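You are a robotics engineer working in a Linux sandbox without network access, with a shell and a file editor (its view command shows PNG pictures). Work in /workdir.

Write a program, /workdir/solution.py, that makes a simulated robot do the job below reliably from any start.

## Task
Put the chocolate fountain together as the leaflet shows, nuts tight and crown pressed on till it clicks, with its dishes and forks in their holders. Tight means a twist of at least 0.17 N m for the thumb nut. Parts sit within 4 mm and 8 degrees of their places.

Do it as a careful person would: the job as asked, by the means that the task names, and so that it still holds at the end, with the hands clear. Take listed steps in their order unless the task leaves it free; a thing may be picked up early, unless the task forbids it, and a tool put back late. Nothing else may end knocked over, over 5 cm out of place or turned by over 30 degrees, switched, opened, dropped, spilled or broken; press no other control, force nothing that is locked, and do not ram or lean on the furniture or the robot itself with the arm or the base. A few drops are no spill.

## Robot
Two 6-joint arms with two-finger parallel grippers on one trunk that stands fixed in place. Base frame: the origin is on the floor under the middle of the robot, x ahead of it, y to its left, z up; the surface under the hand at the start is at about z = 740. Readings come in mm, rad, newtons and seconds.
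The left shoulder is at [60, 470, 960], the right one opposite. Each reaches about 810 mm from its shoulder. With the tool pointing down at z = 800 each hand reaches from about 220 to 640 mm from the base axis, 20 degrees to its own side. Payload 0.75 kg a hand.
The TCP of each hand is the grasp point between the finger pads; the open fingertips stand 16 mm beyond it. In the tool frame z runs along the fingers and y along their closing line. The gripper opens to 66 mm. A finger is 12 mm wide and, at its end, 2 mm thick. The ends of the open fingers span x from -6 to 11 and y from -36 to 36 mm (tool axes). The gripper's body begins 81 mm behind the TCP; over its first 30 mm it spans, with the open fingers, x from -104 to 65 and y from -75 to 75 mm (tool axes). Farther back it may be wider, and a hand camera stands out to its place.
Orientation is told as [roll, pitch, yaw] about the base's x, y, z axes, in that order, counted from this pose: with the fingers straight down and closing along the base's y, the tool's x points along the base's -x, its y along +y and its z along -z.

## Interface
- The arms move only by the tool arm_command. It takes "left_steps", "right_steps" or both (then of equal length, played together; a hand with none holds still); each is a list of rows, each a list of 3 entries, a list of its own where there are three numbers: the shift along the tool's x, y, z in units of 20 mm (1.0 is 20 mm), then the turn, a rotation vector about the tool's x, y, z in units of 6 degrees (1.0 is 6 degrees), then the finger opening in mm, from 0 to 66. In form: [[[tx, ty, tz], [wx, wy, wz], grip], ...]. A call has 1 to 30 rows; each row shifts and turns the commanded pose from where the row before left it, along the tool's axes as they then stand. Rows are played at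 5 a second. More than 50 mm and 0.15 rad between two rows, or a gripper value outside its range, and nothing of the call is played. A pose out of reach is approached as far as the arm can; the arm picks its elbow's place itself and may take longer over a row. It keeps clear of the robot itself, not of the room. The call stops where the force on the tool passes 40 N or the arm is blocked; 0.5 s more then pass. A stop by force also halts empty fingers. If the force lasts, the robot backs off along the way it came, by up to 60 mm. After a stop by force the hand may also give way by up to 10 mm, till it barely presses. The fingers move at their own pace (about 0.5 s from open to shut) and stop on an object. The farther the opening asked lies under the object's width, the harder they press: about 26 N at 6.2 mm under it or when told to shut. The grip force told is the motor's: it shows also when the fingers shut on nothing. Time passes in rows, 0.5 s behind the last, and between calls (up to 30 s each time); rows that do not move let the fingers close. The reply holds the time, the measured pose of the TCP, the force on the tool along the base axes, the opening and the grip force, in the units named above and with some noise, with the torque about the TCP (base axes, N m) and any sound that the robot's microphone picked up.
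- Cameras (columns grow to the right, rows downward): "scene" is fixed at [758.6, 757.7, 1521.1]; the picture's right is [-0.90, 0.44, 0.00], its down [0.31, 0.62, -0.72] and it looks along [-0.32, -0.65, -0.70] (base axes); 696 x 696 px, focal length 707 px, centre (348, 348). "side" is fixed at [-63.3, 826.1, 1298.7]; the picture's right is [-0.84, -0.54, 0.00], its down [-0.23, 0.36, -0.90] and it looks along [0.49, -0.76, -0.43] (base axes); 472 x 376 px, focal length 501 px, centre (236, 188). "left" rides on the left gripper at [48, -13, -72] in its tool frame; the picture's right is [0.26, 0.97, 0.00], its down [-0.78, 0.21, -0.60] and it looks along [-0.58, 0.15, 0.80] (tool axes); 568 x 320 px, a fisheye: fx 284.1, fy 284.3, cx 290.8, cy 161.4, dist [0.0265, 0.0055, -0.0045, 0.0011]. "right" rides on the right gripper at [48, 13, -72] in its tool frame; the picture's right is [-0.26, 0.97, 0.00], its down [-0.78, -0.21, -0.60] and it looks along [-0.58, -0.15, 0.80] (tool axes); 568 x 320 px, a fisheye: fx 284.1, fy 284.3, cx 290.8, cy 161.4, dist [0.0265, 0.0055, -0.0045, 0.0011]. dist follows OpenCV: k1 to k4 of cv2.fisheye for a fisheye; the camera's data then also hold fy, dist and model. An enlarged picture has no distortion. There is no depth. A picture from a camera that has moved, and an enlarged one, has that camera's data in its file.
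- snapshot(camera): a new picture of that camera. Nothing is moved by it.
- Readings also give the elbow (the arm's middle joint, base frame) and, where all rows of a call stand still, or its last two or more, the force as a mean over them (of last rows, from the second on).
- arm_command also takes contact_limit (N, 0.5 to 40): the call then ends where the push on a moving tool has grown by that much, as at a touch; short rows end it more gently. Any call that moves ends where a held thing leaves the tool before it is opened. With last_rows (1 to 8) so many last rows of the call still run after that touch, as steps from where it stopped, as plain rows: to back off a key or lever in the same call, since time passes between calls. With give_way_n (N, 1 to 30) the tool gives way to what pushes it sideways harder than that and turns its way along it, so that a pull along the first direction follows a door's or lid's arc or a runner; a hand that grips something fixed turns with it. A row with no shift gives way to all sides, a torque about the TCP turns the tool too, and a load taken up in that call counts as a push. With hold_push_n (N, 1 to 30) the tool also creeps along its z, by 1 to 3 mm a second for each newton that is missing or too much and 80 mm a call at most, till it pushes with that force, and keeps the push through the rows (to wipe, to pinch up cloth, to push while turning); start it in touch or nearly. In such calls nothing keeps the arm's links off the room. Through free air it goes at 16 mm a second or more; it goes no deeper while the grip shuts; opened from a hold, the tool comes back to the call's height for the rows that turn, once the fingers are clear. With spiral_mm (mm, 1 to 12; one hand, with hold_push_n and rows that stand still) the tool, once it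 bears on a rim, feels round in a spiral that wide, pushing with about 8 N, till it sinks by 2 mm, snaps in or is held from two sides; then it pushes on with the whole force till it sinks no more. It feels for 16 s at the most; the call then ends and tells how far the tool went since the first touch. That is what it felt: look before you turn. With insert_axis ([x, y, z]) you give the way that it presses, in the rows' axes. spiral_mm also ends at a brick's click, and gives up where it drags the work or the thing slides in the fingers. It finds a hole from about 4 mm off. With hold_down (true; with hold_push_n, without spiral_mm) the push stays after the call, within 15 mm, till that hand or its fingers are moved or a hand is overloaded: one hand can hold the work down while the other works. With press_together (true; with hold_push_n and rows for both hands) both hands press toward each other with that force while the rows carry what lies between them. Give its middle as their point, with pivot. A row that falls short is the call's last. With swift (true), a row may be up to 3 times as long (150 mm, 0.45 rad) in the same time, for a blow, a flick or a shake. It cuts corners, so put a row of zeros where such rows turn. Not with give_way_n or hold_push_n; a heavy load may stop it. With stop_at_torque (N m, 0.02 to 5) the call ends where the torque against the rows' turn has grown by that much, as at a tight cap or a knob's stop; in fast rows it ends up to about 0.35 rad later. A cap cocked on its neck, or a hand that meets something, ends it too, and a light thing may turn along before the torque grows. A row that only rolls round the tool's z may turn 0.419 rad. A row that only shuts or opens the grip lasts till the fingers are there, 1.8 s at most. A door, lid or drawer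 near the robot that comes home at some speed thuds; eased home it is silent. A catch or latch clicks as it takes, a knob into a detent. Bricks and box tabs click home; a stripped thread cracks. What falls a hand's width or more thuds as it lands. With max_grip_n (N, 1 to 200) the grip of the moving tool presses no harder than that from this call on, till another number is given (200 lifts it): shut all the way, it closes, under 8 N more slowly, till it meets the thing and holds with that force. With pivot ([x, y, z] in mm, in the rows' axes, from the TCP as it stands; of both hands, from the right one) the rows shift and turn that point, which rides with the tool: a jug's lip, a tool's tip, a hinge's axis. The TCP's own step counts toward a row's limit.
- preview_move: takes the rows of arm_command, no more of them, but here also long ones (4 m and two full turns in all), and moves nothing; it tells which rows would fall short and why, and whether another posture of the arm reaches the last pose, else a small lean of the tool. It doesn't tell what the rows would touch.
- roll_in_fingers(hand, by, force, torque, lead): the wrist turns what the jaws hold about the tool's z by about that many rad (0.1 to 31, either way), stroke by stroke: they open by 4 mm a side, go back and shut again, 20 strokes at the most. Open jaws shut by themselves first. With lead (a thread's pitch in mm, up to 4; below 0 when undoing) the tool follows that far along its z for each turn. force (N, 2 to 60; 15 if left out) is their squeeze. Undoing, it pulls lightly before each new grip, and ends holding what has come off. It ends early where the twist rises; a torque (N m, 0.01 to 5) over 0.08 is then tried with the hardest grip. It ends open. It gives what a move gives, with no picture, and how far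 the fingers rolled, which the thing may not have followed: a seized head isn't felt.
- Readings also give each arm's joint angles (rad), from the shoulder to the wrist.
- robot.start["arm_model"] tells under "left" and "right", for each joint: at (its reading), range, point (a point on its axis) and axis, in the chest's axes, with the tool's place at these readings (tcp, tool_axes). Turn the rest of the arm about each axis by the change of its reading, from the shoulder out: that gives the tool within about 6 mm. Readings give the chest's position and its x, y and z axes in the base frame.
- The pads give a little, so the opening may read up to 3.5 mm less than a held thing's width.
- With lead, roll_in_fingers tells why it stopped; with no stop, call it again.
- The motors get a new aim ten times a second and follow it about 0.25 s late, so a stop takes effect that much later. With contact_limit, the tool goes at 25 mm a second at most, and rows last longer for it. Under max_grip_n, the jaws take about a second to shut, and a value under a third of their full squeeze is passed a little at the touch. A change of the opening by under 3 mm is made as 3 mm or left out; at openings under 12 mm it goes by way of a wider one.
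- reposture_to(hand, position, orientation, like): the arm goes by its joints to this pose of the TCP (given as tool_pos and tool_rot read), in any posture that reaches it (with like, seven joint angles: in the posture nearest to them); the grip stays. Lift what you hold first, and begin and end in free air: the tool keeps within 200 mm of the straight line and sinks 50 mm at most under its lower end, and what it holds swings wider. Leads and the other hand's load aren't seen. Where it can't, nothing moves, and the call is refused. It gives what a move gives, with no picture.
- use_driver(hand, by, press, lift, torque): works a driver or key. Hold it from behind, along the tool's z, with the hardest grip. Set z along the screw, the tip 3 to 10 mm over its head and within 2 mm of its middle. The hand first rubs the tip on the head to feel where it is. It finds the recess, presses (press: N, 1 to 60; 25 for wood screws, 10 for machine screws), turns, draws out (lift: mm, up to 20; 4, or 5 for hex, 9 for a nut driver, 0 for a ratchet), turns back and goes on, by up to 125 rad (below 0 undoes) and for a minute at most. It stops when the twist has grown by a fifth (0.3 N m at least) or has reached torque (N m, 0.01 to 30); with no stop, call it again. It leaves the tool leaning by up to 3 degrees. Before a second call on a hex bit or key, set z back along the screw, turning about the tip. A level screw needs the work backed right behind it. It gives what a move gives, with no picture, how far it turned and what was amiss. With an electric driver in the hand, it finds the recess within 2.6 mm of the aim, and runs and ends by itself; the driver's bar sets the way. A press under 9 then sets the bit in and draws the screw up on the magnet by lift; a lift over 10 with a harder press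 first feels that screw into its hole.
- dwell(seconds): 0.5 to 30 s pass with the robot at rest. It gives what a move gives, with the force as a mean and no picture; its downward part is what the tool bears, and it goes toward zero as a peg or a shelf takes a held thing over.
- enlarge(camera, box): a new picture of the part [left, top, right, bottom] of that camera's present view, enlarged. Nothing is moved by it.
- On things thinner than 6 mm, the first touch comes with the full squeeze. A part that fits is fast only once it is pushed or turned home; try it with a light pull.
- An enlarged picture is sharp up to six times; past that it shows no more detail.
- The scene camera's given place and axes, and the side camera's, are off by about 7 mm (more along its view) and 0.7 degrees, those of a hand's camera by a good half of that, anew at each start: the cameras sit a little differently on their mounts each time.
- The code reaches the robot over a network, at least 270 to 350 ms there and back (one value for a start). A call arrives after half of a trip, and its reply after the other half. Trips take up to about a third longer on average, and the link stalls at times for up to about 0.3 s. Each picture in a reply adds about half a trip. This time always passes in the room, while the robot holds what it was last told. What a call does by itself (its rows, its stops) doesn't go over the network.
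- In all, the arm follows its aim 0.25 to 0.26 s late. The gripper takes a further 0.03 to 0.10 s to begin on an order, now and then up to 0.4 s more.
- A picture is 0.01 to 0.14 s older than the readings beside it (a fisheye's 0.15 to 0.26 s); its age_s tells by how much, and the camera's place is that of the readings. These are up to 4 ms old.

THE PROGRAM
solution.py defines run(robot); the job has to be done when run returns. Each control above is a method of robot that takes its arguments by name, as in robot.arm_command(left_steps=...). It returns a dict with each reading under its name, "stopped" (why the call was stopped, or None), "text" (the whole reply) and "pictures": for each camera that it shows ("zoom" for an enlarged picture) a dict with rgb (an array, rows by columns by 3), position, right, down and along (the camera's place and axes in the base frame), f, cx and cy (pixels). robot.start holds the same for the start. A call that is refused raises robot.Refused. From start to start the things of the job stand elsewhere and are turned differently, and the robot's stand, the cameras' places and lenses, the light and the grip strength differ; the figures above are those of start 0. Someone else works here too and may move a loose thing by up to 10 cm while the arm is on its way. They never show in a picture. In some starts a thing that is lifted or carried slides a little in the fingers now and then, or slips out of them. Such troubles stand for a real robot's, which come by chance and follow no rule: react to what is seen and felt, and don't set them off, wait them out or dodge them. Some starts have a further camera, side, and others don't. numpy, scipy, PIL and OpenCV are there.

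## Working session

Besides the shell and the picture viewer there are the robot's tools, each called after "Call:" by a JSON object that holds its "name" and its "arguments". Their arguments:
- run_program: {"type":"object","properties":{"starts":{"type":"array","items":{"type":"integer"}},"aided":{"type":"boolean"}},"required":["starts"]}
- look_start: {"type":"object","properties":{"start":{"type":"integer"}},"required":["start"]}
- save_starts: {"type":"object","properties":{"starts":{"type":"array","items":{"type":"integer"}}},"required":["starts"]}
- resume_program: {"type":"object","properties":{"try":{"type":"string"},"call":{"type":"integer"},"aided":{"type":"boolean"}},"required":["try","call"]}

Start 0 reads:
time_s: 0.0
left_tool_pos: [390.2, 303.3, 1048.4]
left_tool_rot: [0.007, 0.007, 0.0]
left_ft_force: [-0.1, 0.0, -0.5]
left_wrist_torque: [-0.06, -0.02, -0.02]
left_width: 66.0
left_grip_force: 0.1
left_joint angles: [0.468, 0.042, 0.0, 1.559, -0.002, 1.55, 0.468]
left_elbow: [124.1, 437.0, 1257.0]
right_tool_pos: [341.2, -93.6, 995.5]
right_tool_rot: [-0.012, 0.007, 0.0]
right_ft_force: [-0.1, 0.0, -0.7]
right_wrist_torque: [-0.03, 0.01, -0.01]
right_width: 66.0
right_grip_force: 0.1
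right_joint angles: [0.93, 0.405, 0.0, 1.222, -0.002, 1.529, 0.93]
right_elbow: [163.9, -330.9, 1212.0]
chest position: [0.1, -0.1, 959.9]
chest axes: [[1.0, 0.0, 0.0], [0.0, 1.0, 0.0], [0.0, 0.0, 1.0]]
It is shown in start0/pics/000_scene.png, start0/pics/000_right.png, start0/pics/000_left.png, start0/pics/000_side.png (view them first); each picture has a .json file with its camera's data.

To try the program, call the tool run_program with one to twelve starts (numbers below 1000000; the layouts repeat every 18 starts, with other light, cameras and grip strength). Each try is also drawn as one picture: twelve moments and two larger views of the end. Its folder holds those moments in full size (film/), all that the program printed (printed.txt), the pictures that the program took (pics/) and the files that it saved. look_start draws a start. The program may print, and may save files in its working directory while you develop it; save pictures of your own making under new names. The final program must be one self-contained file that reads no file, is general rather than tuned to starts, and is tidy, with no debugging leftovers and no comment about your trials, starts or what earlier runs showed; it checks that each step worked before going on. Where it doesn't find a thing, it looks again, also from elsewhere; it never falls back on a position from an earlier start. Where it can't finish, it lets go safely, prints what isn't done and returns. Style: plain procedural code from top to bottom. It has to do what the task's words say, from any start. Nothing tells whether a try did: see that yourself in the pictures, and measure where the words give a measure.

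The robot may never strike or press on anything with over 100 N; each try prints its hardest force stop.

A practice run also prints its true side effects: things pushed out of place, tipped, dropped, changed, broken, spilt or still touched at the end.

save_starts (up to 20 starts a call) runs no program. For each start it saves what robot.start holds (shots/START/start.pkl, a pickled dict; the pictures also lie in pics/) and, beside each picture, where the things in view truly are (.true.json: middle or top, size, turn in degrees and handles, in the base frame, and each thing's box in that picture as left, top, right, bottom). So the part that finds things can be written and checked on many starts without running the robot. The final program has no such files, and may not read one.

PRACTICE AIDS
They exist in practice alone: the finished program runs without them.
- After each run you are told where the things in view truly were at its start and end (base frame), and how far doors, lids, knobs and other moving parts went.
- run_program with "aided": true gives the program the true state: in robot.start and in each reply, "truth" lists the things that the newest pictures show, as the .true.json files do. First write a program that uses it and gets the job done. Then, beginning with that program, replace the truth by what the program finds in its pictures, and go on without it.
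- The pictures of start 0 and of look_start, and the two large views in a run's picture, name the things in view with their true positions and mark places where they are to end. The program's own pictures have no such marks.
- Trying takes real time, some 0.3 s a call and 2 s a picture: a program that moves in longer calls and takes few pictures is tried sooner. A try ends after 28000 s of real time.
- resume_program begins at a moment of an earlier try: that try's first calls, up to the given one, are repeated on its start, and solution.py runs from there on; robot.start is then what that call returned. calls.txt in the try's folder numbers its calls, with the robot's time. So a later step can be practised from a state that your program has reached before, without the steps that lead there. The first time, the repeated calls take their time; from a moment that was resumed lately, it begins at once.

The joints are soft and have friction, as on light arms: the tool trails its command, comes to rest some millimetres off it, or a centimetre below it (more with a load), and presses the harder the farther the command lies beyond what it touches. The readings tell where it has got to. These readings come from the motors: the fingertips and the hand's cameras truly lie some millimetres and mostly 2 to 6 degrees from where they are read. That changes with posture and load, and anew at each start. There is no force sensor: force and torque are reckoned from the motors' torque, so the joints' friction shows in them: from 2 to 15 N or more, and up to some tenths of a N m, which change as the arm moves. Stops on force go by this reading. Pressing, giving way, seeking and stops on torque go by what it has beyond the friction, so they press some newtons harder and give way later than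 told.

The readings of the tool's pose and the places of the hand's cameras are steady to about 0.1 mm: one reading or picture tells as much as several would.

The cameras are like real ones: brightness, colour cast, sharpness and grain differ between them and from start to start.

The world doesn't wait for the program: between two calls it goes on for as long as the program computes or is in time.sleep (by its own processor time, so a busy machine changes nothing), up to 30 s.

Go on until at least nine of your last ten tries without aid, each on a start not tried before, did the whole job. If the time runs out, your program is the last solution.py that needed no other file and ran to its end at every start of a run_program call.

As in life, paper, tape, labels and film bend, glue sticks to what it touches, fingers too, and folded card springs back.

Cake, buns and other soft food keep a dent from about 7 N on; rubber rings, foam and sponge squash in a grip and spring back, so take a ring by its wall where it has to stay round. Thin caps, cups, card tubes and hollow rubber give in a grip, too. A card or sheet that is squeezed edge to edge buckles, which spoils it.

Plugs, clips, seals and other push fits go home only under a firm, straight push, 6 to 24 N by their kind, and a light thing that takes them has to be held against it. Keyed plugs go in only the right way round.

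```bash
cd /workdir; ls -laR . | head -50; cat start0/pics/*.json; nproc; free -g; python3 -c "import numpy, scipy, cv2, PIL, sys; print(sys.version, numpy.__version__, scipy.__version__, cv2.__version__, PIL.__version__)"; pip list 2>/dev/null
```

```text
.:
total 16
drwxr-xr-x  4 agent agent 4096 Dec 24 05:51 .
drwxr-xr-x 22 root  root  4096 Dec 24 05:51 ..
drwxr-xr-x  2 agent agent 4096 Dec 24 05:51 pics
drwxr-xr-x  3 agent agent 4096 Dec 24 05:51 start0

./pics:
total 8
drwxr-xr-x 2 agent agent 4096 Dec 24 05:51 .
drwxr-xr-x 4 agent agent 4096 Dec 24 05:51 ..

./start0:
total 12
drwxr-xr-x 3 agent agent 4096 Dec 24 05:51 .
drwxr-xr-x 4 agent agent 4096 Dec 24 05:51 ..
drwxr-xr-x 2 agent agent 4096 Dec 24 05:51 pics

./start0/pics:
total 1380
drwxr-xr-x 2 agent agent   4096 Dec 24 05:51 .
drwxr-xr-x 3 agent agent   4096 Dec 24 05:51 ..
-rw-r--r-- 1 agent agent    272 Jan  1  1970 000_left.json
-rw-r--r-- 1 agent agent 243432 Jan  1  1970 000_left.png
-rw-r--r-- 1 agent agent    273 Jan  1  1970 000_right.json
-rw-r--r-- 1 agent agent 237849 Jan  1  1970 000_right.png
-rw-r--r-- 1 agent agent    194 Jan  1  1970 000_scene.json
-rw-r--r-- 1 agent agent 631504 Jan  1  1970 000_scene.png
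-rw-r--r-- 1 agent agent    196 Jan  1  1970 000_side.json
-rw-r--r-- 1 agent agent 264878 Jan  1  1970 000_side.png
{"position": [342.0, 289.9, 1120.8], "right": [-0.2553, 0.9668, 0.0097], "down": [0.7803, 0.2001, 0.5925], "along": [0.5708, 0.1588, -0.8055], "f": 284.1, "cx": 290.8, "cy": 161.4, "fy": 284.3, "dist": [0.0265, 0.0055, -0.0045, 0.0011], "model": "fisheye", "age_s": 0.228}{"position": [292.8, -79.8, 1068.3], "right": [0.2566, 0.9664, -0.0119], "down": [0.7801, -0.1998, 0.593], "along": [0.5708, -0.1615, -0.8051], "f": 284.1, "cx": 290.8, "cy": 161.4, "fy": 284.3, "dist": [0.0265, 0.0055, -0.0045, 0.0011], "model": "fisheye", "age_s": 0.179}{"position": [758.6, 757.7, 1521.1], "right": [-0.8974, 0.4412, 0.0], "down": [0.3068, 0.624, -0.7187], "along": [-0.3171, -0.645, -0.6953], "f": 707.3, "cx": 348.0, "cy": 348.0, "age_s": 0.028}{"position": [-63.3, 826.1, 1298.7], "right": [-0.8413, -0.5406, 0.0], "down": [-0.2336, 0.3636, -0.9018], "along": [0.4875, -0.7587, -0.4322], "f": 501.4, "cx": 236.0, "cy": 188.0, "age_s": 0.03}2
               total        used        free      shared  buff/cache   available
Mem:               3           0           3           0           0           3
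Swap:              0           0           0
3.13.15 (main, Aug  5 2026, 12:25:43) [GCC 15.3.0] 2.3.5 1.16.1 4.12.0 12.3.0
```

View /workdir/start0/pics/000_scene.png

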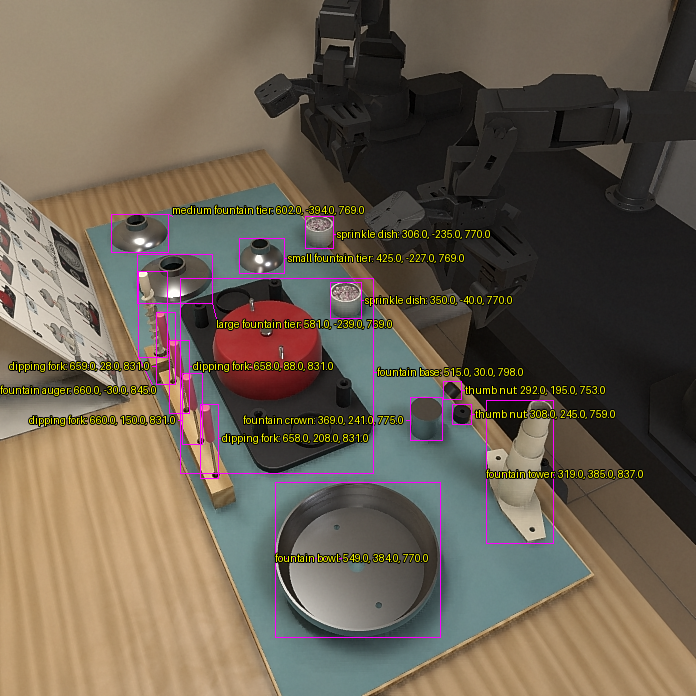

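View /workdir/start0/pics/000_right.png

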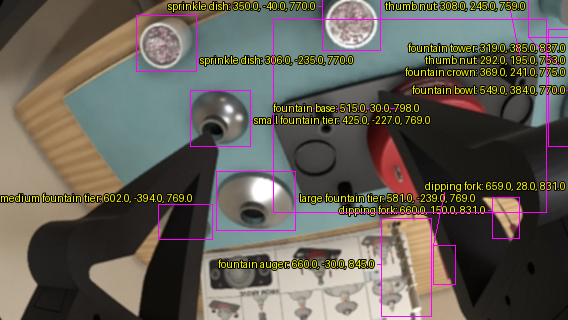

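View /workdir/start0/pics/000_left.png

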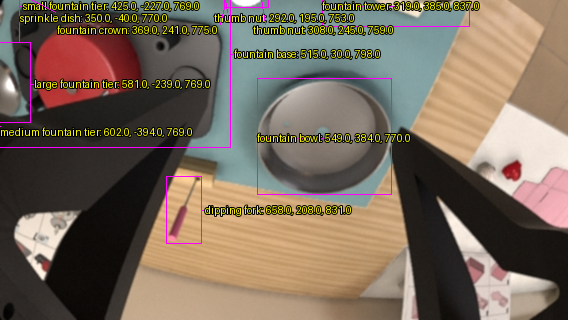

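View /workdir/start0/pics/000_side.png

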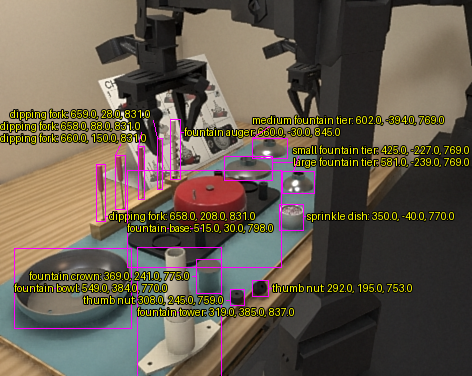

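Call:
{"name": "save_starts", "arguments": {"starts": [0,1,2,3,4,5,6,7,8,9,10,11,12,13,14,15,16,17]}}

```text
shots/0: start.pkl, pics/000_scene.true.json, pics/000_right.true.json, pics/000_left.true.json, pics/000_side.true.json
shots/1: start.pkl, pics/000_scene.true.json, pics/000_right.true.json, pics/000_left.true.json, pics/000_side.true.json
shots/2: start.pkl, pics/000_scene.true.json, pics/000_right.true.json, pics/000_left.true.json, pics/000_side.true.json
shots/3: start.pkl, pics/000_scene.true.json, pics/000_right.true.json, pics/000_left.true.json, pics/000_side.true.json
shots/4: start.pkl, pics/000_scene.true.json, pics/000_right.true.json, pics/000_left.true.json, pics/000_side.true.json
shots/5: start.pkl, pics/000_scene.true.json, pics/000_right.true.json, pics/000_left.true.json, pics/000_side.true.json
shots/6: start.pkl, pics/000_scene.true.json, pics/000_right.true.json, pics/000_left.true.json, pics/000_side.true.json
shots/7: start.pkl, pics/000_scene.true.json, pics/000_right.true.json, pics/000_left.true.json, pics/000_side.true.json
shots/8: start.pkl, pics/000_scene.true.json, pics/000_right.true.json, pics/000_left.true.json, pics/000_side.true.json
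shots/9: start.pkl, pics/000_scene.true.json, pics/000_right.true.json, pics/000_left.true.json, pics/000_side.true.json
shots/10: start.pkl, pics/000_scene.true.json, pics/000_right.true.json, pics/000_left.true.json, pics/000_side.true.json
shots/11: start.pkl, pics/000_scene.true.json, pics/000_right.true.json, pics/000_left.true.json, pics/000_side.true.json
shots/12: start.pkl, pics/000_scene.true.json, pics/000_right.true.json, pics/000_left.true.json, pics/000_side.true.json
shots/13: start.pkl, pics/000_scene.true.json, pics/000_right.true.json, pics/000_left.true.json, pics/000_side.true.json
shots/14: start.pkl, pics/000_scene.true.json, pics/000_right.true.json, pics/000_left.true.json, pics/000_side.true.json
shots/15: start.pkl, pics/000_scene.true.json, pics/000_right.true.json, pics/000_left.true.json, pics/000_side.true.json
shots/16: start.pkl, pics/000_scene.true.json, pics/000_right.true.json, pics/000_left.true.json, pics/000_side.true.json
shots/17: start.pkl, pics/000_scene.true.json, pics/000_right.true.json, pics/000_left.true.json, pics/000_side.true.json
```

Call:
{"name": "look_start", "arguments": {"start": 1}}

```text
time_s: 0.0
left_tool_pos: [303.5, 183.6, 1109.5]
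left_tool_rot: [0.009, 0.007, 0.0]
left_ft_force: [0.3, 0.6, -0.5]
left_wrist_torque: [-0.01, -0.02, -0.05]
left_width: 66.1
left_grip_force: 0.0
left_joint angles: [0.867, 0.08, 0.0, 1.307, 0.0, 1.766, 0.866]
left_elbow: [113.9, 406.9, 1254.2]
right_tool_pos: [277.0, -85.8, 1070.2]
right_tool_rot: [-0.012, 0.005, 0.002]
right_ft_force: [0.2, 0.5, 0.0]
right_wrist_torque: [-0.03, 0.02, 0.0]
right_width: 66.1
right_grip_force: 0.1
right_joint angles: [1.056, 0.304, 0.0, 1.129, 0.0, 1.723, 1.056]
right_elbow: [131.9, -342.1, 1227.9]
chest position: [-0.0, -0.0, 959.9]
chest axes: [[1.0, 0.0004, 0.0], [-0.0004, 1.0, 0.0], [0.0, 0.0, 1.0]]
pictures: runs/002_start1/pics/000_scene.png, runs/002_start1/pics/000_right.png, runs/002_start1/pics/000_left.png, runs/002_start1/pics/000_side.png
```

```bash
cd /workdir; ls -R shots/0 runs; cat shots/0/pics/000_scene.true.json; python3 -c "
import pickle
d=pickle.load(open('shots/0/start.pkl','rb'))
for k,v in d.items():
    if k=='pictures':
        for c,p in v.items(): print(c,{a:(b if a!='rgb' else b.shape) for a,b in p.items()})
    else: print(k,repr(v))
"
```

```text
runs:
002_start1

runs/002_start1:
pics

runs/002_start1/pics:
000_left.json
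000_left.png
000_right.json
000_right.png
000_scene.json
000_scene.png
000_side.json
000_side.png

shots/0:
pics
start.pkl

shots/0/pics:
000_left.json
000_left.png
000_left.true.json
000_right.json
000_right.png
000_right.true.json
000_scene.json
000_scene.png
000_scene.true.json
000_side.json
000_side.png
000_side.true.json
{"time_s": 0.0, "things": [{"name": "fountain bowl", "centre": [549.0, 384.0, 770.0], "size": [191.0, 191.0, 36.0], "yaw": 89.0, "tilt": 0, "foot_top_z": [752.0, 788.0], "box": [275, 482, 440, 637]}, {"name": "fountain tower", "centre": [319.0, 385.0, 837.0], "size": [140.0, 52.0, 170.0], "yaw": -104.0, "tilt": 0, "foot_top_z": [752.0, 922.0], "box": [486, 400, 553, 543]}, {"name": "fountain auger", "centre": [660.0, -30.0, 845.0], "size": [18.0, 18.0, 186.0], "yaw": -90.0, "tilt": 0, "foot_top_z": [752.0, 938.0], "box": [138, 271, 167, 357]}, {"name": "large fountain tier", "centre": [581.0, -239.0, 769.0], "size": [128.0, 128.0, 34.0], "yaw": -93.0, "tilt": 0, "foot_top_z": [752.0, 786.0], "box": [137, 254, 212, 303]}, {"name": "medium fountain tier", "centre": [602.0, -394.0, 769.0], "size": [104.0, 104.0, 34.0], "yaw": -155.0, "tilt": 0, "foot_top_z": [752.0, 786.0], "box": [111, 214, 168, 252]}, {"name": "small fountain tier", "centre": [425.0, -227.0, 769.0], "size": [80.0, 80.0, 34.0], "yaw": 113.0, "tilt": 0, "foot_top_z": [752.0, 786.0], "box": [239, 238, 284, 273]}, {"name": "sprinkle dish", "centre": [350.0, -40.0, 770.0], "size": [51.0, 51.0, 36.0], "yaw": -90.0, "tilt": 0, "foot_top_z": [752.0, 788.0], "box": [330, 282, 361, 318]}, {"name": "sprinkle dish", "centre": [306.0, -235.0, 770.0], "size": [51.0, 51.0, 36.0], "yaw": 94.0, "tilt": 0, "foot_top_z": [752.0, 788.0], "box": [305, 216, 333, 248]}, {"name": "dipping fork", "centre": [658.0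, 208.0, 831.0], "size": [12.0, 12.0, 158.0], "yaw": -90.0, "tilt": 2, "foot_top_z": [752.0, 910.0], "box": [200, 404, 218, 478]}, {"name": "dipping fork", "centre": [660.0, 150.0, 831.0], "size": [12.0, 12.0, 158.0], "yaw": -90.0, "tilt": 0, "foot_top_z": [752.0, 910.0], "box": [182, 373, 202, 444]}, {"name": "dipping fork", "centre": [658.0, 88.0, 831.0], "size": [12.0, 12.0, 158.0], "yaw": -90.0, "tilt": 2, "foot_top_z": [752.0, 910.0], "box": [169, 340, 189, 413]}, {"name": "dipping fork", "centre": [659.0, 28.0, 831.0], "size": [12.0, 12.0, 158.0], "yaw": -90.0, "tilt": 2, "foot_top_z": [752.0, 910.0], "box": [156, 312, 175, 384]}, {"name": "thumb nut", "centre": [292.0, 195.0, 753.0], "size": [25.0, 25.0, 14.0], "yaw": 79.0, "tilt": 45, "foot_top_z": [738.0, 769.0], "box": [443, 381, 461, 399]}, {"name": "thumb nut", "centre": [308.0, 245.0, 759.0], "size": [25.0, 25.0, 14.0], "yaw": -57.0, "tilt": 0, "foot_top_z": [752.0, 766.0], "box": [452, 404, 471, 424]}, {"name": "fountain crown", "centre": [369.0, 241.0, 775.0], "size": [43.0, 43.0, 46.0], "yaw": -37.0, "tilt": 0, "foot_top_z": [752.0, 798.0], "box": [410, 397, 442, 440]}, {"name": "fountain base", "centre": [515.0, 30.0, 798.0], "size": [380.0, 176.0, 92.0], "yaw": -90.0, "tilt": 0, "foot_top_z": [752.0, 844.0], "box": [180, 278, 373, 473]}]}stopped None
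text 'time_s: 0.0\nleft_tool_pos: [390.2, 303.3, 1048.4]\nleft_tool_rot: [0.007, 0.007, 0.0]\nleft_ft_force: [-0.1, 0.0, -0.5]\nleft_wrist_torque: [-0.06, -0.02, -0.02]\nleft_width: 66.0\nleft_grip_force: 0.1\nleft_joint angles: [0.468, 0.042, 0.0, 1.559, -0.002, 1.55, 0.468]\nleft_elbow: [124.1, 437.0, 1257.0]\nright_tool_pos: [341.2, -93.6, 995.5]\nright_tool_rot: [-0.012, 0.007, 0.0]\nright_ft_force: [-0.1, 0.0, -0.7]\nright_wrist_torque: [-0.03, 0.01, -0.01]\nright_width: 66.0\nright_grip_force: 0.1\nright_joint angles: [0.93, 0.405, 0.0, 1.222, -0.002, 1.529, 0.93]\nright_elbow: [163.9, -330.9, 1212.0]\nchest position: [0.1, -0.1, 959.9]\nchest axes: [[1.0, 0.0, 0.0], [0.0, 1.0, 0.0], [0.0, 0.0, 1.0]]'
time_s 0.0
left_tool_pos [390.2, 303.3, 1048.4]
left_tool_rot [0.007, 0.007, 0.0]
left_ft_force [-0.1, 0.0, -0.5]
left_wrist_torque [-0.06, -0.02, -0.02]
left_width 66.0
left_grip_force 0.1
left_joint angles [0.468, 0.042, 0.0, 1.559, -0.002, 1.55, 0.468]
left_elbow [124.1, 437.0, 1257.0]
right_tool_pos [341.2, -93.6, 995.5]
right_tool_rot [-0.012, 0.007, 0.0]
right_ft_force [-0.1, 0.0, -0.7]
right_wrist_torque [-0.03, 0.01, -0.01]
right_width 66.0
right_grip_force 0.1
right_joint angles [0.93, 0.405, 0.0, 1.222, -0.002, 1.529, 0.93]
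right_elbow [163.9, -330.9, 1212.0]
chest position [0.1, -0.1, 959.9]
chest axes [[1.0, 0.0, 0.0], [0.0, 1.0, 0.0], [0.0, 0.0, 1.0]]
scene {'position': array([ 758.6,  757.7, 1521.1]), 'right': array([-0.8974,  0.4412,  0.    ]), 'down': array([ 0.3068,  0.624 , -0.7187]), 'along': array([-0.3171, -0.645 , -0.6953]), 'f': 707.3, 'cx': 348.0, 'cy': 348.0, 'age_s': 0.028, 'rgb': (696, 696, 3)}
right {'position': array([ 292.8,  -79.8, 1068.3]), 'right': array([ 0.2566,  0.9664, -0.0119]), 'down': array([ 0.7801, -0.1998,  0.593 ]), 'along': array([ 0.5708, -0.1615, -0.8051]), 'f': 284.1, 'cx': 290.8, 'cy': 161.4, 'fy': 284.3, 'dist': array([ 0.0265,  0.0055, -0.0045,  0.0011]), 'model': 'fisheye', 'age_s': 0.179, 'rgb': (320, 568, 3)}
left {'position': array([ 342. ,  289.9, 1120.8]), 'right': array([-0.2553,  0.9668,  0.0097]), 'down': array([0.7803, 0.2001, 0.5925]), 'along': array([ 0.5708,  0.1588, -0.8055]), 'f': 284.1, 'cx': 290.8, 'cy': 161.4, 'fy': 284.3, 'dist': array([ 0.0265,  0.0055, -0.0045,  0.0011]), 'model': 'fisheye', 'age_s': 0.228, 'rgb': (320, 568, 3)}
side {'position': array([ -63.3,  826.1, 1298.7]), 'right': array([-0.8413, -0.5406,  0.    ]), 'down': array([-0.2336,  0.3636, -0.9018]), 'along': array([ 0.4875, -0.7587, -0.4322]), 'f': 501.4, 'cx': 236.0, 'cy': 188.0, 'age_s': 0.03, 'rgb': (376, 472, 3)}
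arm_model {'left': {'at': [0.46862, 0.04171, 0.0, 1.55945, -0.00192, 1.55038, 0.46688], 'range': [[-3.05433, 3.05433], [-1.81514, 1.22173], [0.0, 0.0], [0.03491, 3.10669], [-3.05433, 3.05433], [-1.8326, 2.19911], [-3.05433, 3.05433]], 'point': [[60.0, 470.0, -48.1], [60.0, 470.0, 0.0], [60.0, 470.0, 0.0], [124.3, 437.5, 297.3], [302.6, 347.2, 291.2], [391.8, 302.1, 288.1], [391.0, 302.7, 183.4]], 'axis': [[0.0, 0.0, -1.0], [0.4516, 0.8922, 0.0], [0.0, 0.0, 0.0], [0.4516, 0.8922, 0.0], [-0.8918, 0.4514, 0.0304], [0.4516, 0.8922, 0.0019], [0.0079, -0.0062, 1.0]], 'slides': [False, False, False, False, False, False, False], 'tcp': [390.3, 303.3, 88.4], 'tool_axes': [[-1.0, 0.0008, 0.0071], [0.0009, 1.0, 0.0062], [-0.0071, 0.0062, -1.0]]}, 'right': {'at': [0.92956, 0.40544, 0.0, 1.22243, -0.00105, 1.52804, 0.92956], 'range': [[-3.05433, 3.05433], [-1.81514, 1.22173], [0.0, 0.0], [0.03491, 3.10669], [-3.05433, 3.05433], [-1.8326, 2.19911], [-3.05433, 3.05433]], 'point': [[60.0, -470.0, -48.0], [60.0, -470.0, 0.0], [60.0, -470.0, 0.0], [163.5, -331.3, 252.2], [282.9, -171.3, 240.8], [342.7, -91.3, 235.1], [341.8, -92.6, 130.3]], 'axis': [[0.0, 0.0, 1.0], [-0.8014, 0.5981, 0.0], [0.0, 0.0, 0.0], [-0.8014, 0.5981, 0.0], [0.5972, 0.8001, -0.0571], [-0.8014, 0.5981, -0.001], [-0.0078, -0.0121, -0.9999]], 'slides': [False, False, False, False, False, False, False], 'tcp': [341.2, -93.7, 35.3], 'tool_axes': [[-1.0, 0.0008, 0.007], [0.0007, 0.9999, -0.0121], [-0.007, -0.0121, -0.9999]]}}
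```

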